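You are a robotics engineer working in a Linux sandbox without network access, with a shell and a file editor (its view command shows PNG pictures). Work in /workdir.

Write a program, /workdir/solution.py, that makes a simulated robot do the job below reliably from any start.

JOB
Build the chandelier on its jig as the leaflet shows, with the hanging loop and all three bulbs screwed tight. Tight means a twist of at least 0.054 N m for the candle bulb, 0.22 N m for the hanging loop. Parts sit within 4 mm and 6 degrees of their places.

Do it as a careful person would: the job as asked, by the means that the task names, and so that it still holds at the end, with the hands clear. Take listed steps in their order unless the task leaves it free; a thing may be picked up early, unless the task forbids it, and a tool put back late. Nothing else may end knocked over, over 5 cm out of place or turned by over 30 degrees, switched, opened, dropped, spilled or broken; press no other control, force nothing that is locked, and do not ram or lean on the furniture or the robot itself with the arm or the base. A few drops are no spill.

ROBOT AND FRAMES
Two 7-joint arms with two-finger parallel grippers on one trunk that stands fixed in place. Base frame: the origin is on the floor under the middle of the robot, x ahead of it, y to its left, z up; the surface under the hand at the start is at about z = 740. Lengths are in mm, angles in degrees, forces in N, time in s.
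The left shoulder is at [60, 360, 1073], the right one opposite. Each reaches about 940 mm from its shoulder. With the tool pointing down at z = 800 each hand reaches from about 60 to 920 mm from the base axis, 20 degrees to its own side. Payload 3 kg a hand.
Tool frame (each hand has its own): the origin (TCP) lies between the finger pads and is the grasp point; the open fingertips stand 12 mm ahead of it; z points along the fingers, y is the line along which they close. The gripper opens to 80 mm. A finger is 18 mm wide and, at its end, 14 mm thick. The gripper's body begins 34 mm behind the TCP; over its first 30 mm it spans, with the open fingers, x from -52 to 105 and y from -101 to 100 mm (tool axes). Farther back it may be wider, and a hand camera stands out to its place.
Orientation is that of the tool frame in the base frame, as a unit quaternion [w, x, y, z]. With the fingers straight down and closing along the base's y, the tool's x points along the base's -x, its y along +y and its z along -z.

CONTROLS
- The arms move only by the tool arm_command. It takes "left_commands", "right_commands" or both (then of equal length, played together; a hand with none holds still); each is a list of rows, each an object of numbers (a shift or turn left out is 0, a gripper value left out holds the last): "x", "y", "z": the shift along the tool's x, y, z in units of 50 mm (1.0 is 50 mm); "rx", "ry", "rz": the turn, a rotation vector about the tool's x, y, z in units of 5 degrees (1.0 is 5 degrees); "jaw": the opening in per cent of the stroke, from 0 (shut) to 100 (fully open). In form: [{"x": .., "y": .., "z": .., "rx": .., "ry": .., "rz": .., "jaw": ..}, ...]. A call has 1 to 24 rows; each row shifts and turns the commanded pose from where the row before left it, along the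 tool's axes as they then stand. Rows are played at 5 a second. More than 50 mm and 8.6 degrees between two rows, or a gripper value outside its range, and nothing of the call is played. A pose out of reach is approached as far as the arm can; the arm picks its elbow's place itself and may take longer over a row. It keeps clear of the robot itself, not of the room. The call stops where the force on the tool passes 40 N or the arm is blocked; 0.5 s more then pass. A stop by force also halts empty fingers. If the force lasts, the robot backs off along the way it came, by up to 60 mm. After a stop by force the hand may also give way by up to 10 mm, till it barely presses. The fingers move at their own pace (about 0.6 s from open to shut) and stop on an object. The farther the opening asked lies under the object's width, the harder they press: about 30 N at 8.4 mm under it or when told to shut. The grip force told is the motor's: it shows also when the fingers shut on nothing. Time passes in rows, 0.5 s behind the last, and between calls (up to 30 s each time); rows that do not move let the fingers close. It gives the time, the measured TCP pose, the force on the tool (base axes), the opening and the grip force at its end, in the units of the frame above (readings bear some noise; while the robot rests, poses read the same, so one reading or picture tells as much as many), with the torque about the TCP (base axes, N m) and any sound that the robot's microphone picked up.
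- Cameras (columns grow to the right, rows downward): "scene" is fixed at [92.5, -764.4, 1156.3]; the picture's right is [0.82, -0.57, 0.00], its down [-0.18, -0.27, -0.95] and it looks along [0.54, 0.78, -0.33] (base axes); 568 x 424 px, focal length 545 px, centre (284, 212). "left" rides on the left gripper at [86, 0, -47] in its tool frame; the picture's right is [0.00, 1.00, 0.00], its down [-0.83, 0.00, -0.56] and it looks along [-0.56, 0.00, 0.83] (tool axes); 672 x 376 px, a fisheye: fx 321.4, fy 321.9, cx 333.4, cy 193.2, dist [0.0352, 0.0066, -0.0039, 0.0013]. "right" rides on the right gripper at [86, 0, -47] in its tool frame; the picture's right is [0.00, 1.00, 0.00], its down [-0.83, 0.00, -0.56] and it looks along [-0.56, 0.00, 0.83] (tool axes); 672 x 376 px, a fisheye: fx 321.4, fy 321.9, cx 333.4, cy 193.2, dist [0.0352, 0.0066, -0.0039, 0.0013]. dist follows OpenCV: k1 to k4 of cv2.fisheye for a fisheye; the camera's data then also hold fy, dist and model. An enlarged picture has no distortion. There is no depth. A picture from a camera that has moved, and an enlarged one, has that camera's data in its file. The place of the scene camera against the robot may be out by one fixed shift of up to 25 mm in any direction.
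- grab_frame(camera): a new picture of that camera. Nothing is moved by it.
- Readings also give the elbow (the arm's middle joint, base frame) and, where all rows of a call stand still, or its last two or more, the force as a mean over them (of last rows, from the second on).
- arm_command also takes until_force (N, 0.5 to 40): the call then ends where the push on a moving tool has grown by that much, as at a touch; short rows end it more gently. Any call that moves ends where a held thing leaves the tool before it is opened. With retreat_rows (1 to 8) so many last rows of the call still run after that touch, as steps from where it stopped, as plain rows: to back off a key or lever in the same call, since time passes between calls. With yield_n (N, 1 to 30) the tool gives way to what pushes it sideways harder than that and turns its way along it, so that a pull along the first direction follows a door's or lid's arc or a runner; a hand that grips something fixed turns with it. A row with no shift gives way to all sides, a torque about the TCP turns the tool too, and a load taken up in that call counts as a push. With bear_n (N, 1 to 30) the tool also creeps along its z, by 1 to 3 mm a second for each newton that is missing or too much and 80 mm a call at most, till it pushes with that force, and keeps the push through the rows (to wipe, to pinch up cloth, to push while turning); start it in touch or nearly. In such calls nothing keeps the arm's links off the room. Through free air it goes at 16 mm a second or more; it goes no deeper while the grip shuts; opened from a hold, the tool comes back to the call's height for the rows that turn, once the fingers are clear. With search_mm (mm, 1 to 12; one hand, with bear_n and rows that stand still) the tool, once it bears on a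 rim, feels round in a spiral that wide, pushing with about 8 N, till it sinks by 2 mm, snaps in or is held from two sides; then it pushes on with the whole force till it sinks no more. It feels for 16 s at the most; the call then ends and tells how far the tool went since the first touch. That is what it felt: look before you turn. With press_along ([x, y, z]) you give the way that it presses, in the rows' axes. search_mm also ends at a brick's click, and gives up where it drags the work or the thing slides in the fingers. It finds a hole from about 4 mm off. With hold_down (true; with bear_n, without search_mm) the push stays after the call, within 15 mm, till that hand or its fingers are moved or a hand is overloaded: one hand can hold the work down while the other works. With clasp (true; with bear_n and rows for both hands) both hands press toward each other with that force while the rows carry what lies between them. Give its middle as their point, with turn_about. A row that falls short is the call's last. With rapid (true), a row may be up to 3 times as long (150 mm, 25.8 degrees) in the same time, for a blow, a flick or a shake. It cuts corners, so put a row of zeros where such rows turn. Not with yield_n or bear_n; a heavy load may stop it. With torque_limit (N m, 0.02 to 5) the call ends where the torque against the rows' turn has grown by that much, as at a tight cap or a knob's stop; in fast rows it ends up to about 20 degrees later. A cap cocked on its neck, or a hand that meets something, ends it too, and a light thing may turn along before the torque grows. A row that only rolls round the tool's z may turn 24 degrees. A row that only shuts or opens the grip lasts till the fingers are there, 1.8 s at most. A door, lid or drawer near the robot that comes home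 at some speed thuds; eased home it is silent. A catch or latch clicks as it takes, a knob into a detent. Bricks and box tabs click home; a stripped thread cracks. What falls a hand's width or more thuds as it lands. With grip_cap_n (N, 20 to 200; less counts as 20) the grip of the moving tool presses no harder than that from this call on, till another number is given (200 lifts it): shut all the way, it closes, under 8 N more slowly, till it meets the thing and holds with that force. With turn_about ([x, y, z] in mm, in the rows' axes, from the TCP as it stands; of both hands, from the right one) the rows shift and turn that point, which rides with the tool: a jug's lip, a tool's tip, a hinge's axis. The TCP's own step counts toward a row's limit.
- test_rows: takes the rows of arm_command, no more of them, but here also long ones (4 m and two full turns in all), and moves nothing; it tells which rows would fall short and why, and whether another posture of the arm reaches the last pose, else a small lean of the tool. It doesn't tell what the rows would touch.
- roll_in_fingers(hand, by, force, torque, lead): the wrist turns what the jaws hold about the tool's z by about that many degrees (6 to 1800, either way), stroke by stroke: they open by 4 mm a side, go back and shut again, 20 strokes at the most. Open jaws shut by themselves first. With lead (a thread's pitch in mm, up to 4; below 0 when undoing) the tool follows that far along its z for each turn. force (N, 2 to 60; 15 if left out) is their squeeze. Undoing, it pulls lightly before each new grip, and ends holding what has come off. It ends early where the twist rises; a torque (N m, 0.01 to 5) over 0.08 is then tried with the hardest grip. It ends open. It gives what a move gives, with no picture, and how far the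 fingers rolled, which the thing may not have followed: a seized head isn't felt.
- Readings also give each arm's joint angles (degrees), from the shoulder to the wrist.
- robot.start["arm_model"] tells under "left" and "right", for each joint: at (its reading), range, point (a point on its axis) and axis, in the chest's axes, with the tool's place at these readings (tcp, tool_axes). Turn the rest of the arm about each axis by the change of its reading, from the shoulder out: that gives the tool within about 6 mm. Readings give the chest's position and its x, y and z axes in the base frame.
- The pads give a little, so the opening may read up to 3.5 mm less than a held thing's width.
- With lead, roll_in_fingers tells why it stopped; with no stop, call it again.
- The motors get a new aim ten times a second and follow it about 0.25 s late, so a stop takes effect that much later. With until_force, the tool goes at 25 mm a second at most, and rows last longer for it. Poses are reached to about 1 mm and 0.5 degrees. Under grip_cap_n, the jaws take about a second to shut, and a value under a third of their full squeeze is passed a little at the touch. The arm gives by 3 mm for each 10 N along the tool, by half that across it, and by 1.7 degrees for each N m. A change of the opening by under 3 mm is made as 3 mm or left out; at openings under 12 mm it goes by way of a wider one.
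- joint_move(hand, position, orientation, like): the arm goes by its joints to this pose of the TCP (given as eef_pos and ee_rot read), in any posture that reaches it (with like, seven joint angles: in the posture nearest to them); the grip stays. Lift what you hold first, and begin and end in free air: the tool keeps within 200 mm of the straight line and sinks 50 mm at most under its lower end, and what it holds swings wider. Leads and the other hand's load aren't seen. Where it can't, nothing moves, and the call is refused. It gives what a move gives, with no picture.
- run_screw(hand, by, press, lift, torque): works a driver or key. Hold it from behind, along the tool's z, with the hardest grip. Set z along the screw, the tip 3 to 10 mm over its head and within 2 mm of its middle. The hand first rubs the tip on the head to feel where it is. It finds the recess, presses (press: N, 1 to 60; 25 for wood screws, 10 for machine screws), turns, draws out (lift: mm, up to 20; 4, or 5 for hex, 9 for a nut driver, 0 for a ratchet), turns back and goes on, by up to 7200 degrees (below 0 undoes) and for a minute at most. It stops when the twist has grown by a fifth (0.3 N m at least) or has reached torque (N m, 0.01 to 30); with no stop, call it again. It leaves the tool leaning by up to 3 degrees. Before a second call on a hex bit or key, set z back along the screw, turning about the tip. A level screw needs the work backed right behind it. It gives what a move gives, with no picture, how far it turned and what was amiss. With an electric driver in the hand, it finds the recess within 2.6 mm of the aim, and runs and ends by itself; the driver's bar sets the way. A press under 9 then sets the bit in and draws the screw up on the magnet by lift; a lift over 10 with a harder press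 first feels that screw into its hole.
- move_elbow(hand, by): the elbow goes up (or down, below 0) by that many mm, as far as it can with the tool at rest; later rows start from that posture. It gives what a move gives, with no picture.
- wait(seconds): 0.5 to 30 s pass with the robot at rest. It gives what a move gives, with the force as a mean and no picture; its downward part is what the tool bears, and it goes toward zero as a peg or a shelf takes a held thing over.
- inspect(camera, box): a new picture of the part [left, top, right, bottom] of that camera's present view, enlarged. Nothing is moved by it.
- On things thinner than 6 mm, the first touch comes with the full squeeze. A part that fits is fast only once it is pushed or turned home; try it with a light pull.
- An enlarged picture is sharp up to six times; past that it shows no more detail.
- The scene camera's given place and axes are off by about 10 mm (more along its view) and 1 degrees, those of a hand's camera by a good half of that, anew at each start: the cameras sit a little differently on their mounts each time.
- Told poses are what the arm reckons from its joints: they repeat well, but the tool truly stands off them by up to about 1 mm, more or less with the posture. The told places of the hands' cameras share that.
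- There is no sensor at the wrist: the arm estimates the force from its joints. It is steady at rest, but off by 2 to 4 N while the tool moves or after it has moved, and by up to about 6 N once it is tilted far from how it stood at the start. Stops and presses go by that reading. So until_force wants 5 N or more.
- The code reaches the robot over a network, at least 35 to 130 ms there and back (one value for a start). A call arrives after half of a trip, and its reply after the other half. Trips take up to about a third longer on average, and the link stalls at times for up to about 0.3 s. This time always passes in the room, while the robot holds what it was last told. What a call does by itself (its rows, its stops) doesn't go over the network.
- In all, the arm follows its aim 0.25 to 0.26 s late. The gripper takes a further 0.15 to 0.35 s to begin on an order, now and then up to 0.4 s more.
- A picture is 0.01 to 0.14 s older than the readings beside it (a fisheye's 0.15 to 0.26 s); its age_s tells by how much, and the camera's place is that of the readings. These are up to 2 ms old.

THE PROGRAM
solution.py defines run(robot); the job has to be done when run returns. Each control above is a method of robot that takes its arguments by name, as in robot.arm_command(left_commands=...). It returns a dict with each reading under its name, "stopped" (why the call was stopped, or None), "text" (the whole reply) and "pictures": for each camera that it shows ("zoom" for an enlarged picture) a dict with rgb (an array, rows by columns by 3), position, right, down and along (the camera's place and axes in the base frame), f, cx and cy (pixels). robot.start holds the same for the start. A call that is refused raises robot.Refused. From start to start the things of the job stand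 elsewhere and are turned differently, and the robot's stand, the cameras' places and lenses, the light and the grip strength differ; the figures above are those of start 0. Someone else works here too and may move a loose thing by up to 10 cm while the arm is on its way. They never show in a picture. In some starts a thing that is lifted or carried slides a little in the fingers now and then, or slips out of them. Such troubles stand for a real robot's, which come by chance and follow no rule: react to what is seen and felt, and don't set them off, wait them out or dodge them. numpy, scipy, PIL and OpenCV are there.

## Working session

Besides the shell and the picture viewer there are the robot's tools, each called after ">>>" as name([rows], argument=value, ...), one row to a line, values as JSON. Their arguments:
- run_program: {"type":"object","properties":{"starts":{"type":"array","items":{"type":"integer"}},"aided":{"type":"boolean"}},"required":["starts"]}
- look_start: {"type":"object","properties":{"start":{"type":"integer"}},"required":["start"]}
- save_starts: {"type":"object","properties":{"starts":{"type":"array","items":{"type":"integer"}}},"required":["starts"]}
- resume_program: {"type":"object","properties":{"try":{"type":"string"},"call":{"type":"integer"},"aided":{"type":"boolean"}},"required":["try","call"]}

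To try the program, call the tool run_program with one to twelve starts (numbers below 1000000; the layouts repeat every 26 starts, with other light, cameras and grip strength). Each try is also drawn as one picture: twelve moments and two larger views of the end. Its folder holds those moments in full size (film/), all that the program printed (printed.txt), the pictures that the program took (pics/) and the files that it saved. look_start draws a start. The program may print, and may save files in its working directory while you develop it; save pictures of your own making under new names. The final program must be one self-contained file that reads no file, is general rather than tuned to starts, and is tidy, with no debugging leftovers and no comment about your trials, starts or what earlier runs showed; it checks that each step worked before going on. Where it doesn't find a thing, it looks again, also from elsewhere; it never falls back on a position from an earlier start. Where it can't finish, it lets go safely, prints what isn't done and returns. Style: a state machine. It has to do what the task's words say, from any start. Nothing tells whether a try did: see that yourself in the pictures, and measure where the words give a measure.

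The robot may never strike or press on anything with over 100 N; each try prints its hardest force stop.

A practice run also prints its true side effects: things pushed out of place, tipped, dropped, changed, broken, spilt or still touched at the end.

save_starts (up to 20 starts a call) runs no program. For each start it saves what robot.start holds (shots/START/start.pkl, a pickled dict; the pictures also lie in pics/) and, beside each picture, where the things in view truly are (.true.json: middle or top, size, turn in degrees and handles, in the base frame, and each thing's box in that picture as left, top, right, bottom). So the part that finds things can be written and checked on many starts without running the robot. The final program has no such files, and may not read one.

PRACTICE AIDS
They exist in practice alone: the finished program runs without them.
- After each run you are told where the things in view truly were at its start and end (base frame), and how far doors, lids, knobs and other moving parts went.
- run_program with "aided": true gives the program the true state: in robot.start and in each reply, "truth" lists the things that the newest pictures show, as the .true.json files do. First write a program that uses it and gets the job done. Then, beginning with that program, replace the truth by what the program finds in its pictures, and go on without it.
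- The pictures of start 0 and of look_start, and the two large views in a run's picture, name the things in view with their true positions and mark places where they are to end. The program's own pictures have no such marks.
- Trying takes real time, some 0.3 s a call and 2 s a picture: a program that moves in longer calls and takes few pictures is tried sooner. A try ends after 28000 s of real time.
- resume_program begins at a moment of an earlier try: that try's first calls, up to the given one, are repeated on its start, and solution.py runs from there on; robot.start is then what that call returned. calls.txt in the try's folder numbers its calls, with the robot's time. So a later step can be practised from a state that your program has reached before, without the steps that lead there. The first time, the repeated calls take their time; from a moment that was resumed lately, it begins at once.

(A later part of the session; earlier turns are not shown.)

```bash
cd /workdir; cat src/g_calibration.py src/g_survey.py src/g_tumble.py
```

```text
# ---------------------------------------------------------------------------------------------
# Finding the jig and calibrating the cameras on it
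# ---------------------------------------------------------------------------------------------

HUB_MARKS = np.array([(*corner, HUB_TOP) for corner in HEXAGON.polygon] + [(0, 0, STEM_TOP)])
CALIBRATION_STANCES = ((50, 15), (0, -8), (0, 22), (-50, 5), (-90, 30), (-140, 15), (-180, 34))
ROUGH_SPREAD = (12, 12, 12, 2, 2, 2)
LOOKOUTS = ((380, -30), (260, -30), (380, -280), (380, 60))


def grid(xs, ys, step):
    lines = np.arange(*xs, step), np.arange(*ys, step), [TABLE]
    return np.stack(np.meshgrid(*lines), -1).reshape(-1, 3)


def stance_over(arm, point, height, azimuth, tilt):
    """A tool pose, `height` over the table, that looks at the point; it leans as far as it must."""
    about = np.cross(UP, heading(bearing(arm.shoulder - point)))
    for lean in (0, 8, 16, 24, 32):
        rotation = turn(lean * about) @ tool_rotation(azimuth, tilt)
        camera = Pose(R=rotation) * CAMERA
        distance = (point[2] - TABLE - height - camera.p[2]) / camera.axis[2]
        stance = Pose(point - distance * camera.axis - camera.p, rotation)
        if camera.axis[2] < -0.6 and arm.strain([stance])[0] < 2.5:
            return stance
    return None


def visit(shop, arm, point, height, azimuth, tilt):
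    """Points the camera at the point, if the arm can; tells whether it does."""
    stance = stance_over(arm, point, height, azimuth, tilt)
    if stance is None:
        return False
    try:
        shop.travel(arm, stance.shifted(UP * shop.headroom(arm, stance)))
    except StepFailed:
        return False
    arm.settle()
    return True


def best_match(shape, rests, places, views, step, spread):
    scores = scan(shape, rests, places, views, step)
    rest, place = np.unravel_index(scores.argmax(), scores.shape)
    guess = rests[rest].shifted(places[place])
    return fit_shape(shape, views, guess, spread, search=step)


def find_jig(shop):
    arm = shop.arms[1]
    rests = [Pose(R=rot_z(yaw)) for yaw in range(-88, 90, 8)]
    places = grid((330, 850), (-330, 330), 6)
    for lookout in (None, *LOOKOUTS):
        if lookout:
            shop.travel(arm, Pose((*lookout, TABLE + 350), tool_rotation(180)))
        fit = best_match(SHAPES["jig with hub"], rests, places, [arm.frame()], 6, [6, 6, 6, 1, 1, 5])
        if fit.score > 0.6:
            return shop.set_jig(fit.pose)
    raise CannotFinish("the jig was not found")


def pad_marks(frames, width):
    """The outer front corners of the dark finger pads: their places, and where they are seen."""
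    view = frames[0]
    picture = np.max([frame.rgb.mean(2, np.float32) for frame in frames], 0)
    corners = np.array([(9.2, side * (width / 2 + 9.5), 10.2) for side in (-1, 1)])
    ahead, outward = np.mgrid[-17:17:0.1, -17:17:0.1]
    seen = []
    for corner in corners:
        offsets = np.stack([0 * ahead, np.sign(corner[1]) * outward, ahead], -1)
        uv = view.project(view.tool(corner + offsets))
        front, flank = np.gradient(ndimage.gaussian_filter(sample(picture, uv), 3.5))
        response = (np.maximum(ndimage.uniform_filter1d(flank, 90, 0, origin=44), 0) ** 0.5
                    * np.maximum(ndimage.uniform_filter1d(front, 60, 1, origin=29), 0))
        response[np.hypot(ahead, outward) > 8] = 0
        seen.append(uv[np.unravel_index(response.argmax(), response.shape)])
    return view, view.tool(corners), np.array(seen)


def rough_mount(views, hub):
    """The camera's shift along its view that lets the jig's outline fit best."""
    def score(mount):
        for view in views:
            view.pose = view.told * mount
        return sum(fit_shape(SHAPES["jig with hub"], [view], hub, ROUGH_SPREAD, search=30).score
                   for view in views)

    return max((Pose(UP * depth) for depth in (0, -11, 11, -22, 22)), key=score)


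def adjust(views, mount, hub, shape, spread, search=0.0, pads=None):
    """The camera's mount and the hub's pose that agree best with all the views."""
    marks = []
    for view in views:
        view.pose = view.told * mount
        fit = fit_shape(shape, [view], hub, spread, search=search)
        if fit.score > 0.45:
            marks.append((view, view.project(fit.pose(HUB_MARKS))))
    if len(marks) < 4:
        raise StepFailed("too few good views of the jig")

    def gaps(change):
        moved = hub * small_pose(change[6:])
        found = [turn_of(moved.R)[:2]]
        pairs = [(view, moved(HUB_MARKS), seen) for view, seen in marks]
        for view, points, seen in pairs + ([pads] if pads else []):
            view.pose = view.told * mount * small_pose(change[:6])
            found.append((view.project(points) - seen).ravel() * 300 / view.f)
        return np.concatenate(found)

    change = least_squares(gaps, np.zeros(12), loss="soft_l1").x
    return mount * small_pose(change[:6]), hub * small_pose(change[6:])


def facing_pockets(hub, views):
    """The hub's pose, turned so that its x points along a pocket."""
    def brightness(pose):
        pockets = pose([POCKET_RADIUS * heading(a) + HUB_TOP * UP for a in (0, 120, 240)])
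        return sum(float(sample(view.rgb, view.project(pockets)).sum()) for view in views)

    return min((hub * Pose(R=rot_z(yaw)) for yaw in (0, 180)), key=brightness)


def calibrate(shop, arm):
    """Finds how the camera sits on the hand, and how far the arm's readings are off."""
    hub, views, frames = shop.jig.pose, [], []
    for azimuth, tilt in CALIBRATION_STANCES:
        if visit(shop, arm, hub((0, 0, 110)), 320, 180 + arm.side * azimuth, tilt):
            views.append(arm.zoom(hub(HUB_MARKS), 45))
            frames.append(arm.frame())
    mount, hub = adjust(views, rough_mount(views[:3], hub), hub, SHAPES["jig with hub"], ROUGH_SPREAD, 30)
    for _ in range(2):
        frames[0].pose = frames[0].told * mount
        mount, hub = adjust(views, mount, hub, SHAPES["hub in jig"], [2, 2, 2, 0.5, 0.5, 0.5],
                            pads=pad_marks(frames, arm.width))
    hub = facing_pockets(hub, views)
    if not shop.other(arm).calibrated:
        shop.set_jig(Pose((*hub.p[:2], TABLE), rot_z(bearing(hub.R[:, 0]))))
    error = hub.p - shop.jig.pose.p
    arm.mount, arm.bias, arm.calibrated = mount, arm.bias + error, True
    arm.aim = arm.pose
    for frame in frames:
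        frame.pose, frame.tool = (frame.told * mount).shifted(-error), frame.tool.shifted(-error)
    return frames
# ---------------------------------------------------------------------------------------------
# Finding the parts and what else stands on the table
# ---------------------------------------------------------------------------------------------

# How a thing looks: how many there are, its material and a point that shows it, its ways of
# resting (as laid out, and after a fall), how finely it is searched for, and the least score.
Look = namedtuple("Look", "count material probe laid fallen step sure", defaults=(3, 0.47))


def turned_round(tipped, step, span=360):
    return [rot_z(yaw) @ tipped for yaw in range(-span // 2, span // 2, step)]


UPRIGHT, TIPPED = [np.eye(3)], turned_round(rot_y(90), 10, 180)
LOOKS = {
    "leaflet": Look(1, None, (0, 0, 0), turned_round(np.eye(3), 2, 64), [], 9, 0.55),
    "hub": Look(1, "black", (0, 0, HUB_TOP), turned_round(np.eye(3), 6, 60), []),
    "arm": Look(3, "black", (0, 0, 70), turned_round(np.eye(3), 20),
                turned_round(rot_x(90), 8) + turned_round(rot_x(-90), 8), 4, 0.35),
    "strip": Look(1, "wood", (0, 0, 15), turned_round(np.eye(3), 5, 180), [], 5),
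    "cover": Look(1, "black", (0, 0, 16), UPRIGHT, []),
    "cup": Look(3, "brass", (19, 0, 2), UPRIGHT, []),
    "collar": Look(1, "brass", (0, 0, 12), UPRIGHT, TIPPED),
    "column": Look(1, "black", (0, 0, 37), UPRIGHT, TIPPED),
    "loop": Look(1, "black", (0, 0, 16), turned_round(rot_y(107), 15), UPRIGHT),
    "bulb": Look(3, "white", (0, 0, 42), turned_round(rot_y(95), 15), []),
    "sleeve": Look(3, "cream", (0, 0, 25), UPRIGHT, TIPPED),
    "shade": Look(3, "cream", (0, 0, 55), UPRIGHT, TIPPED, 3, 0.42),
}
STANDING_HEIGHTS = {"hub": -HUB_FOOT, "arm": 8.0}
SPIN_STEPS = {"arm": 7, "loop": 15}


def is_upright(pose):
    return pose.axis[2] > 0.9


def stands_level(pose):
    return pose.axis[2] > 0.9995


def nearest_rest(kind, rotation):
    """The way of resting that a part which is put down like this comes to."""
    axis = rotation[:, 2]
    rests = [rot_z(bearing(axis) - bearing(rest[:, 2])) @ rest
             for rest in LOOKS[kind].laid + LOOKS[kind].fallen if rest[2, 2] < 0.9]
    if axis[2] > 0.9 or not rests:
        return rot_z(bearing(rotation[:, 0]))
    if kind not in TURNED_PARTS:
        return aligning(axis, rests[0][:, 2]) @ rotation
    return max(rests, key=lambda rest: (rest * rotation).sum())


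def resting(kind, rotation):
    """The thing's pose when it rests on z = 0 in this way, with its probe over the origin."""
    probe = rotation @ LOOKS[kind].probe
    if rotation[2, 2] > 0.9:
        height = STANDING_HEIGHTS.get(kind, 0.0)
    else:
        height = -(SHAPES[kind].surface(2.5) @ rotation.T)[:, 2].min()
    return Pose((-probe[0], -probe[1], height), rotation)


def set_on_table(kind, pose):
    """The pose that a part comes to when it is lowered on to the table like this."""
    place = vec(*pose(LOOKS[kind].probe)[:2], TABLE)
    return resting(kind, nearest_rest(kind, pose.R)).shifted(place)


def likely_places(kind, rest, places, views):
    """The places where most of the views show the thing's material."""
    if LOOKS[kind].material is None:
        return places[places[:, 0] > places[:, 0].mean()]
    probes = places + rest(LOOKS[kind].probe)
    votes = np.zeros(len(places))
    for view in views:
        uv = view.project(probes)
        shown = view.shows(uv) & (np.linalg.norm(probes - view.pose.p, axis=1) < 620)
        votes += shown * (view.shows_material(LOOKS[kind].material, uv) - 0.45)
    return places[votes > 0.6]


def spun(kind, pose):
    """The pose turned about its axis by more and more, if the part is not round."""
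    steps = sorted(range(-6, 7), key=abs)[1:] if kind in SPIN_STEPS else []
    return [pose * Pose(R=rot_z(step * SPIN_STEPS[kind])) for step in steps]


def refit(shop, thing, views, slack):
    """Fits a thing that rests somewhere to the views, from a guess up to `slack` mm off."""
    kind, pose = thing.kind, thing.pose
    match = Match(thing, nearest_views(views, pose(thing.shape.middle), 6), shop.around(thing))
    if stands_level(pose):
        yaw = 0 if LOOKS[kind].laid is UPRIGHT else 4
        return match.attempt([pose], [4, 4, 0.7, 0, 0, yaw], slack)
    propped = [4, 4, 1.5, 5, 5, 8]
    match.attempt([set_on_table(kind, pose)], [4, 4, 0.7, 1, 1, 8], slack)
    match.attempt([pose], propped, slack, 0.06)
    if match.score > 0.25:
        match.attempt(spun(kind, match.pose), propped, slack, 0.06, 0.58)
    return match


def is_new(shop, kind, pose):
    """Whether a part in this pose would be none of the things that are known."""
    probe = pose(LOOKS[kind].probe)
    return all(np.linalg.norm(probe - thing.pose(LOOKS[thing.kind].probe)) > 20
               for thing in shop.standing() if thing.kind not in FIXTURES)


def find(shop, kind, count, views, places, fallen=False):
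    """Up to `count` things of a kind at these places of the table; the clearest come first."""
    look, found = LOOKS[kind], []
    places = places[shop.is_bare(places)]
    for rotations in (look.laid, look.fallen if fallen else []):
        rests = [resting(kind, rotation) for rotation in rotations]
        likely = likely_places(kind, rests[0], places, views) if rests else []
        if len(likely):
            scores = scan(SHAPES[kind], rests, likely, views, look.step)
            for _ in range(count + 2):
                rest, place = np.unravel_index(scores.argmax(), scores.shape)
                if scores[rest, place] > 0.12:
                    guess = Thing(kind, rests[rest].shifted(likely[place]))
                    found.append(refit(shop, guess, views, look.step))
                    scores[:, np.linalg.norm(likely - likely[place], axis=1) < 25] = 0
    things = []
    for fit in sorted(found, key=lambda fit: -fit.score):
        apart = all(flat_distance(fit.pose(look.probe), thing.pose(look.probe)) > 30
                    for thing in things)
        if fit.score > look.sure and apart and is_new(shop, kind, fit.pose):
            things.append(Thing(kind, fit.pose))
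            if kind == "hub":
                things[-1].pose = facing_pockets(fit.pose, nearest_views(views, fit.pose.p, 4))
    return things[:count]


def add_rack(shop):
    """The rack stands under the three arms."""
    arms = [arm.pose for arm in shop.of_kind("arm")]
    if len(arms) == 3 and not shop.of_kind("rack"):
        middle = np.mean([pose.p for pose in arms], 0)
        facing = bearing(sum(pose.R[:, 0] for pose in arms))
        shop.things.append(Thing("rack", Pose((*middle[:2], TABLE), rot_z(facing))))


def table_places(shop, step):
    x, y, _ = shop.jig.pose.p
    return grid((x - 280, x + 400), (y - 660, y + 620), step)


def overview(shop, arm, shift=0.0, azimuth=180.0):
    """Pictures of this arm's half of the table."""
    frames = []
    for ahead, aside in ((150, 0), (150, 220), (150, 440), (-130, 440), (-130, 220)):
        point = shop.jig.pose.p + vec(ahead + shift, arm.side * (aside - abs(shift)), 0)
        if visit(shop, arm, point, 330, azimuth, 22):
            frames.append(arm.frame())
    return frames


def look_round(shop, place):
    """Pictures of a place of the table from several sides, by the nearer arm if it can."""
    frames = []
    for arm in sorted(shop.arms, key=lambda arm: flat_distance(arm.shoulder, place)):
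        for azimuth in (180, 110, 250, 50, 310):
            if len(frames) < 4 and visit(shop, arm, place, 230, azimuth, 15):
                frames.append(arm.frame())
    return frames


def check_neighbours(shop, views, place):
    """Measures the loose parts near a place anew, and forgets those that are no longer there."""
    for part in shop.loose():
        if flat_distance(part.pose.p, place) < 150:
            fit = refit(shop, part, views, 4)
            if fit.score > LOOKS[part.kind].sure:
                part.seen_at(fit.pose)
            elif fit.score:
                shop.things.remove(part)


def find_on_seat(shop, seat, views):
    """A part that has dropped on to its seat, or part of the way, if the views show one."""
    likeness = Thing(seat.kind, seat.goal)
    near = nearest_views(views, likeness.pose(likeness.shape.middle), 4)
    guesses = [seat.goal.shifted(UP * rise) for rise in np.arange(-seat.thread, seat.depth + 3, 4)]
    match = Match(likeness, near, shop.around(likeness)).attempt(guesses, [1, 1, 3, 2, 2, 2], 0)
    return Thing(seat.kind, match.pose) if match.score > 0.5 else None


def take_stock(shop, views, fallen, near=None):
    """Adds what the views show of the things not yet known; returns the kinds still missing."""
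    for kind, look in LOOKS.items():
        missing = look.count - len(shop.of_kind(kind))
        if missing and (near is None or kind not in FIXTURES):
            places = table_places(shop, look.step)
            if near is not None:
                places = places[np.linalg.norm(places - near, axis=1) < 220]
            shop.things += find(shop, kind, missing, views, places, fallen)
            add_rack(shop)
            shop.arms[0].settle()
    return [kind for kind, look in LOOKS.items() if len(shop.of_kind(kind)) < look.count]
# ---------------------------------------------------------------------------------------------
# Finding a part that has fallen: it may lie anyhow, on the table or on other things
# ---------------------------------------------------------------------------------------------

TWO_WAY_PARTS = ("column", "collar", "sleeve", "shade")
SPINS = {"arm": range(0, 360, 15), "loop": range(0, 180, 30)}


def underside(points):
    """The lowest of the points over each small patch of the table."""
    points = points[np.argsort(points[:, 2])]
    return points[np.unique(np.round(points[:, :2] / 6) @ (1, 1000), return_index=True)[1]]


def ways_to_lie(kind, relief, places):
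    """Yields poses about a part's centre, each with the places at which the part may rest so.

    It may rest where no further tilt would let its centre sink.
    """
    points, centre = SHAPES[kind].surface(7), SHAPES[kind].surface(2.5).mean(0)
    ground = np.maximum(relief.widen(2.5) - 1.5, TABLE)
    cells, seen = relief.cells(places), set()
    spins, pitches = SPINS.get(kind, [0]), np.arange(0, 181, 7.5)

    def heights(pose):
        under = underside(pose(points))
        offsets = relief.cells(places[0] + under) - cells[0]
        below = ground.take(offsets[:, None] + cells, mode="clip")
        return (below - under[:, 2:].astype(np.float32)).max(0)

    for yaw in range(0, 360, 10):
        poses = [Pose(R=rot_z(yaw) @ rot_y(pitch) @ rot_z(spin)) * Pose(-centre)
                 for spin, pitch in product(spins, pitches)]
        levels = np.reshape([heights(pose) for pose in poses], (len(spins), len(pitches), -1))
        lowest = ndimage.minimum_filter(levels, (3, 3, 1), mode=("wrap", "nearest", "nearest"))
        for pose, level, least in zip(poses, *(a.reshape(len(poses), -1) for a in (levels, lowest))):
            key = tuple(np.round(pose.R if kind in SPINS else pose.axis, 2).ravel())
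            if key not in seen and (level == least).any():
                seen.add(key)
                yield pose, np.c_[places[:, :2], level][level == least]


def find_fallen(shop, kind, views, origin, reach):
    """The part, if the views show it within reach of the place over which it was lost."""
    look, guesses = LOOKS[kind], []
    places = table_places(shop, 4)
    places = places[np.linalg.norm(places - origin, axis=1) < reach]
    clouds = [thing.surface(2.5) for thing in shop.standing()]
    for ceiling in (45, UNSEEN_HEIGHT):
        relief = Relief(TABLE, [cloud[cloud[:, 2] < TABLE + ceiling] for cloud in clouds])
        for pose, spots in ways_to_lie(kind, relief, places):
            if not SHAPES[kind].clear:
                spots = likely_places(kind, pose, spots, views)
            if len(spots):
                scores = scan(SHAPES[kind], [pose], spots, views, 4)[0]
                guesses.append((scores.max(), pose.shifted(spots[scores.argmax()])))
        fits = [refit(shop, Thing(kind, pose), views, 4) for pose in islice(varied(guesses), 30)]
        fits = [fit for fit in fits if fit.score > look.sure and is_new(shop, kind, fit.pose)]
        if fits:
            return Thing(kind, top_first(kind, max(fits, key=score_of).pose, origin))
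    return None


def varied(guesses):
    """Yields the poses of scored guesses, best first, but only a few for any one place."""
    counts = Counter()
    for _, pose in sorted(guesses, key=lambda guess: -guess[0]):
        patch = tuple(pose.p // 30)
        counts[patch] += 1
        if counts[patch] < 4:
            yield pose


def top_first(kind, pose, origin):
    """A part that looks alike from both ends has toppled with its top away from where it fell."""
    middle = pose(SHAPES[kind].middle)
    if kind in TWO_WAY_PARTS and pose.axis @ (unit((middle - origin) * (1, 1, 0)) + 2 * UP) < 0:
        return pose.turned(turn(180 * pose.R[:, 0]), middle)
    return pose


def take_fallen(shop, views, missing, origin, reach):
    """Adds the missing parts that lie in odd ways; returns the kinds of parts still missing."""
    left = []
    for kind in missing:
        if kind not in FIXTURES:
            found = find_fallen(shop, kind, views, origin, reach)
            shop.things += [found] if found else []
            left += [kind] if len(shop.of_kind(kind)) < LOOKS[kind].count else []
    return left
```

```bash
cd /workdir; cat src/h_planning.py
```

```text
# ---------------------------------------------------------------------------------------------
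# Planning: which hand takes which part, how, and where to
# ---------------------------------------------------------------------------------------------

# Where a part is held: the height on its axis, its width there, and how far off the hand's middle
# it lies before the fingers shut. A standing part is held by its top. A lying one is held near
# its foot to be passed on. To be put aside it may also be held askew, by so many degrees.
Hold = namedtuple("Hold", "height width aside", defaults=(0,))
TOP_HOLDS = {"hub": Hold(195, 10), "arm": Hold(101, 17), "cover": Hold(33.5, 24),
             "column": Hold(71, 22), "collar": Hold(14, 36), "loop": Hold(33, 34),
             "cup": Hold(15, 60), "sleeve": Hold(42, 25), "bulb": Hold(42, 32),
             "shade": Hold(96, 54)}
FOOT_HOLDS = {"arm": Hold(68, 17), "column": Hold(30, 22), "loop": Hold(7, 26),
              "sleeve": Hold(12, 25), "bulb": Hold(6, 11), "shade": Hold(55, 54)}
ASKEW = (0, 25, -25)
ASIDE_HOLDS = {
    "arm": {Hold(68, 17): (0,), Hold(30, 8): (0,)},
    "column": {Hold(height, 22): ASKEW for height in (15, 37, 60)},
    "collar": {Hold(12, 36): (0,), Hold(12, 24): (90,)},
    "sleeve": {Hold(12, 25): ASKEW, Hold(39, 25): ASKEW, Hold(25, 51): (90,)},
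    "shade": {Hold(height, 54): (0,) for height in (30, 55, 80)},
    "bulb": {Hold(42, 32): (0,), Hold(41, 35): (20, -20, 40, -40), Hold(32, 64): (90,)},
    "loop": {Hold(7, 26): (0,), Hold(33, 34): (0, 15, -15, 30, -30),
             Hold(24, 51): (60, -60, 75, -75, 90)},
}
AZIMUTHS = range(360, 0, -10)
TILTS = (0, 10, -10, 20, -20, 30, -30, 45)
DEEPEST_CONTACT = 9.5
SIGHTING_OFFSETS = {"hub": 0, "arm": 0, "cover": 60, "cup": 35}

# A grasp: tool poses for one hold with their costs, the grips in which it leads to the seat, and
# whether those are the other hand's.
Grasp = namedtuple("Grasp", "hold tools costs grips passed_on", defaults=((), False))
Choice = namedtuple("Choice", "cost tool drop", defaults=(np.inf, None, 0.0))
# A plan: `arm` takes `part` at `tool`, and `placer` brings it in `grip` to a seat or to a spot.
Plan = namedtuple("Plan", "cost part arm hold tool placer grip spot",
                  defaults=(np.inf, *[None] * 7))


def opening_for(hold):
    return min(hold.width + 18 + 2 * hold.aside, STROKE)


def tilt_cost(tilt):
    return 0.07 * abs(tilt) + 0.002 * tilt ** 2


def cost_of(option):
    return option.cost


def best_of(costs, tools, drops=None):
    best = int(np.argmin(costs))
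    return Choice(costs[best], tools[best], 0.0 if drops is None else drops[best])


def lowest_fingertip(rotation, width):
    corners = np.array(list(product((-9.5, 9.5), (-width / 2 - 14, width / 2 + 14), [12])))
    return (corners @ rotation[2]).min()


@lru_cache(maxsize=None)
def top_grip(kind, azimuth, tilt):
    """The pose, in the tool's frame, of a part that is held by its top."""
    rotation = tool_rotation(azimuth, tilt)
    height = max(TOP_HOLDS[kind].height, 2.5 - lowest_fingertip(rotation, 0))
    return Pose(UP * height, rotation).inverse()


def settled(kind, hold, grip):
    """The grip once the fingers have shut: they centre the part, and set a tube square to them."""
    centre, closing = grip(UP * hold.height), vec(0, 1, 0)
    if kind in TWO_WAY_PARTS and abs(grip.axis @ closing) < 0.6:
        grip = grip.turned(aligning(grip.axis, across(grip.axis, closing)), centre)
    return grip.shifted(-closing * centre[1])


def rising_way(tool):
    """The most upward direction that stays midway between the fingers."""
    return across(UP, tool.R[:, 1])


def hovering(seat, tool):
    """The tool pose above its pose at the seat, off to one side for the camera to see the host."""
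    aside = SIGHTING_OFFSETS.get(seat.kind, 14) * heading(bearing(tool.R[:, 0]))
    return tool.shifted(UP * (seat.depth + 22) - aside)


def top_grasps(part):
    kind = part.kind
    groups = [(AZIMUTHS, 0)] if kind != "loop" else [((0, 180), 0)]
    if kind == "arm":
        groups = [([side + skew], abs(skew) / 8) for side in (90, 270) for skew in (0, 30, -30, 60, -60)]
    elif kind == "hub":
        groups = [([azimuth], 0) for azimuth in range(0, 360, 30)]
    for tilt, (azimuths, cost) in product(TILTS, groups):
        tools = [part.pose * top_grip(kind, azimuth, tilt).inverse() for azimuth in azimuths]
        yield Grasp(TOP_HOLDS[kind], tools, np.full(len(tools), cost + tilt_cost(tilt)),
                    [top_grip(kind, azimuths[0], tilt)])


def side_grasp(part, hold, skews, flips, tilts):
    """Tool poses round a lying part, each as deep as the table allows or a little higher."""
    centre, tools, costs = part.pose(UP * hold.height), [], []
    leans = (0,) if hold.aside else (0, 12, -12, 24, -24)
    for skew, flip, tilt, lean, aside in product(skews, flips, tilts, leans, {hold.aside, -hold.aside}):
        azimuth = bearing(-part.pose.axis) + skew + flip
        tool = Pose(centre, turn(lean * heading(azimuth)) @ tool_rotation(azimuth, tilt))
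        way = rising_way(tool)
        least = (TABLE + 1.5 - centre[2] - lowest_fingertip(tool.R, opening_for(hold))) / way[2]
        for rise in np.arange(max(least, 0), DEEPEST_CONTACT, 3):
            tools.append(tool.shifted(way * rise + aside * tool.R[:, 1]))
            costs.append(tilt_cost(tilt) + 2 * tilt_cost(lean) + min(abs(skew) / 6, 6)
                         + 0.1 * rise ** 2 + 0.6 * hold.aside)
    return Grasp(hold, tools, np.array(costs))


def side_grasps(part):
    kind = part.kind
    if kind in FOOT_HOLDS:
        under = 90 * round(bearing(-part.pose.R[2]) / 90) if kind == "arm" else 0
        grasp = side_grasp(part, FOOT_HOLDS[kind], [0], [0], (0, -12, -24))
        yield grasp._replace(grips=[top_grip(kind, under, tilt) for tilt in (0, 10)], passed_on=True)
    else:
        grasp = side_grasp(part, Hold(12, 36), [0], [0], [40])
        yield grasp._replace(grips=[tool.inverse() * part.pose for tool in grasp.tools[:1]])
    for hold, skews in ASIDE_HOLDS[kind].items():
        for aside in {0, max(0, (STROKE - 18 - hold.width) / 2)}:
            yield side_grasp(part, hold._replace(aside=aside), skews, (0, 180), (0, 15, -15, 30, -25, 40))


@lru_cache(maxsize=40)
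def grasps(kind, pose):
    lying = kind in ASIDE_HOLDS and not is_upright(pose)
    return [grasp for grasp in (side_grasps if lying else top_grasps)(Thing(kind, pose)) if grasp.tools]


def free_turns(costs):
    """For each step of a clockwise round, how many steps on from it are roomy as well."""
    ahead = np.array([np.roll(costs < 8, -step) for step in range(len(costs))])
    return np.maximum(np.cumprod(ahead, 0).sum(0) - 1, 0)


class Scene:
    """The table as it is or as it will be, for costing the hand's poses."""

    def __init__(self, shop, things, seat=None):
        self.shop, self.seat = shop, seat
        self.relief = Relief(TABLE, [thing.surface(2.5) for thing in things])
        self.seatings = {}
        if seat:
            under = [thing for thing in things if flat_distance(thing.pose.p, seat.goal.p) < 6]
            self.under = Relief(0, [thing.surface(2) for thing in under])
            self.around = Relief(TABLE, [thing.surface(2.5) for thing in things if thing not in under])

    def holding(self, arm, hold, tools, costs=0.0):
        """The best of these tool poses for taking a part up or putting it down."""
        costs = costs + self.relief.crowding(arm, tools, hand_surface(opening_for(hold)))
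        for rise in (70, TALLEST_PART + 25):
            costs += 0.15 * arm.strain([tool.shifted(UP * rise) for tool in tools])
        return best_of(costs, tools)

    def setting(self, arm, hold, grip, spot, slack=0):
        """The best tool pose for having a part just over the spot, turned by `slack` at most."""
        hold, yaws = hold._replace(aside=0), np.arange(-slack, slack + 1, 10)
        costs = abs(yaws) / 20
        if is_upright(spot):
            yaws, costs = [0] if hold == TOP_HOLDS["arm"] else AZIMUTHS, 0.0
        tool, centre = spot * grip.inverse(), spot(UP * hold.height)
        sunk = TABLE - tool.p[2] - lowest_fingertip(tool.R, opening_for(hold))
        tool = tool.shifted(UP * np.clip(sunk + 3, 3, 12))
        tools = [tool.turned(rot_z(yaw), centre) for yaw in yaws]
        return self.holding(arm, hold, tools, costs + max(sunk, 0))

    def seating(self, arm, grip):
        """The best tool pose for the part in its seat, and how far short of it to let go."""
        if (arm, grip) not in self.seatings:
            seat, surface = self.seat, hand_surface(opening_for(TOP_HOLDS[self.seat.kind]))
            tools = [seat.goal * Pose(R=rot_z(azimuth)) * grip.inverse()
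                     for azimuth in ([0] if seat.kind in KEYED_PARTS else AZIMUTHS)]
            drops = np.maximum(self.under.lifts(arm, tools, surface, 3), 0)
            lowest = [tool.shifted(UP * drop) for tool, drop in zip(tools, drops)]
            costs = self.around.crowding(arm, lowest, surface)
            if seat.thread:
                costs = costs + 60 / (1 + free_turns(costs))
            costs += 0.2 * drops + 0.1 * arm.strain([tool.shifted(UP * (seat.depth + 45))
                                                     for tool in tools])
            costs += 0.1 * arm.strain([hovering(seat, tool).shifted(UP * 20) for tool in tools])
            costs[drops > np.clip(seat.depth - 25, 0, 30)] = np.inf
            self.seatings[arm, grip] = best_of(costs, tools, drops)
        return self.seatings[arm, grip]

    def pick(self, part, arms=None):
        """The best plan for just taking the part up."""
        best = Plan()
        for grasp, arm in product(grasps(part.kind, part.pose), arms or self.shop.arms):
            if grasp.costs.min() + 1 < best.cost:
                pick = self.holding(arm, *grasp[:3])
                if pick.cost < best.cost:
                    best = Plan(pick.cost, part, arm, grasp.hold, pick.tool, arm)
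        return best

    def delivery(self, part):
        """The best plan for bringing the part straight to the seat."""
        best = Plan()
        for grasp, arm in product(grasps(part.kind, part.pose), self.shop.arms):
            placer = self.shop.other(arm) if grasp.passed_on else arm
            for grip in grasp.grips if grasp.costs.min() + 2 < best.cost else ():
                onward = self.seating(placer, grip).cost
                if grasp.costs.min() + onward < best.cost:
                    pick = self.holding(arm, *grasp[:3])
                    if pick.cost + onward < best.cost:
                        best = Plan(pick.cost + onward, part, arm, grasp.hold, pick.tool, placer, grip)
        return best


class Planner:
    """Chooses the next move: a part to its seat, or a part out of the way or within reach."""
    MOST_MOVES = 4

    def __init__(self, shop):
        self.shop = shop
        self.verdicts = {}
        self.moves = Counter()

    def next_plan(self, seat):
        parts = [part for part in self.shop.loose() if part.kind == seat.kind]
        awkward = [part for part in self.shop.loose() if part not in parts and self.in_the_way(part)]
        stuck = [part for part in parts if flat_distance(part.pose.p, seat.goal.p) < 20]
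        parts = stuck or parts
        plan = next((plan for plan in self.options(seat, parts, awkward) if plan.part), None)
        if plan is None:
            raise CannotFinish(f"no hand can bring a {seat.kind} to its place")
        self.moves[plan.part] += plan.spot is not None
        return plan

    def options(self, seat, parts, awkward):
        """Plans in the order of preference: roomy ones before those that pass close by things."""
        limits = (TIGHT, 3 * TIGHT)
        for limit, part in product(limits, awkward):
            yield self.removal(part, limit)
        direct = min((self.scene([part], seat).delivery(part) for part in parts), key=cost_of)
        for limit in limits:
            if direct.cost < limit:
                yield direct
            for part in parts:
                yield self.unblocking(part, Scene.delivery, limit, seat)
            for part in parts:
                yield self.removal(part, limit)

    def scene(self, without, seat=None):
        return Scene(self.shop, self.shop.standing(*without), seat)

    def seats_for(self, part):
        return [seat for seat in self.shop.seats if seat.kind == part.kind and seat.part in (None, part)]

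    def built_before(self, seat):
        """The fixtures, and the chandelier as it stands when this seat's turn comes."""
        earlier = self.shop.seats[:self.shop.seats.index(seat)]
        fixtures = [thing for thing in self.shop.things if thing.kind in FIXTURES]
        return fixtures + [each.thing for each in earlier]

    def in_the_way(self, part):
        """Whether the growing chandelier would touch the part, or shut the hands out from it."""
        if self.verdicts.get(part, [None])[0] is not part.pose:
            whole = Relief(TABLE, [seat.thing.surface(2.5) for seat in self.shop.seats])
            later = Scene(self.shop, self.built_before(self.seats_for(part)[-1]))
            covered = whole.over(part.surface(6), 9).max() > TABLE
            self.verdicts[part] = part.pose, covered or later.pick(part).cost >= TIGHT
        return self.verdicts[part][1]

    def removal(self, part, limit):
        """A plan that puts the part aside or else, first, a neighbour that hinders this."""
        plan = self.putting_aside(part, limit)
        return plan if plan.part else self.unblocking(part, Scene.pick, limit)

    def unblocking(self, part, attempt, limit, seat=None):
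        """A plan that puts aside a neighbour which hinders the attempt."""
        places = [part.pose.p, seat.goal.p] if seat else [part.pose.p]

        def works_without(things):
            return attempt(self.scene([part, *things], seat), part).cost < limit

        def distance(thing):
            return min(flat_distance(thing.pose.p, place) for place in places)

        near = sorted((thing for thing in self.shop.movable() if thing is not part and distance(thing) < 230),
                      key=lambda thing: (thing.kind == "hub", distance(thing) - thing.surface(8)[:, 2].max()))
        if works_without([]):
            return Plan()
        while works_without(near):
            needed = list(near)
            for thing in near[::-1]:
                if works_without([other for other in needed if other is not thing]):
                    needed.remove(thing)
            for thing in needed:
                if (plan := self.putting_aside(thing, limit, places)).part:
                    return plan
                near.remove(thing)
        return Plan()

    def spots(self, part, pose, avoid=()):
        """Free spots of the table for a part that is turned like this, with costs; best first."""
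        shop, pose = self.shop, set_on_table(part.kind, pose)
        places = grid(*shop.area, 25)
        taken = shop.standing(part) + [seat.thing for seat in shop.seats]
        room = cKDTree(np.concatenate([thing.surface(8)[:, :2] for thing in taken]))
        size = np.ptp(pose(part.shape.surface(8))[:, :2], axis=0).max() / 2
        gaps = room.query(places[:, :2])[0] - size
        for place in avoid:
            gaps = np.minimum(gaps, np.linalg.norm((places - place)[:, :2], axis=1) - size - 130)
        shifts = (places - pose(part.shape.middle)) * (1, 1, 0)
        costs = 0.12 * np.maximum(110 - gaps, 0) + np.linalg.norm(shifts, axis=1) / 200
        return [(costs[i], pose.shifted(shifts[i])) for i in np.argsort(costs) if gaps[i] > 12]

    def putting_aside(self, part, limit, avoid=()):
        """The best plan that leaves the part where it can later be fetched from."""
        if self.moves[part] >= self.MOST_MOVES or (part.kind == "arm" and is_upright(part.pose)):
            return Plan()
        now, seats = self.scene([part]), self.seats_for(part)
        seat = seats[0] if seats[0] is self.shop.next_seat() else seats[-1]
        picks = [plan for arm in self.shop.arms if (plan := now.pick(part, [arm])).cost < limit]
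        waiting = [each.kind for each in self.shop.seats[self.shop.seats.index(seat):]]
        others = [thing for thing in self.shop.loose() if thing.kind in waiting and thing is not part]
        later = Scene(self.shop, self.built_before(seat) + others, seat)
        best = Plan()
        for cost, spot in self.spots(part, part.pose, avoid) if picks else ():
            if cost + 12 > best.cost:
                break
            for yaw, plan in product([0] if is_upright(part.pose) else range(0, 360, 30), picks):
                turned = spot.turned(rot_z(yaw), spot(part.shape.middle))
                grip = settled(part.kind, plan.hold, plan.tool.inverse() * part.pose)
                there = plan.cost + now.setting(plan.arm, plan.hold, grip, turned).cost
                if there < limit and cost + there + 2 < best.cost:
                    onward = later.delivery(Thing(part.kind, turned)).cost
                    if onward < limit and cost + there + onward < best.cost:
                        best = plan._replace(cost=cost + there + onward, spot=turned)
        return best
```

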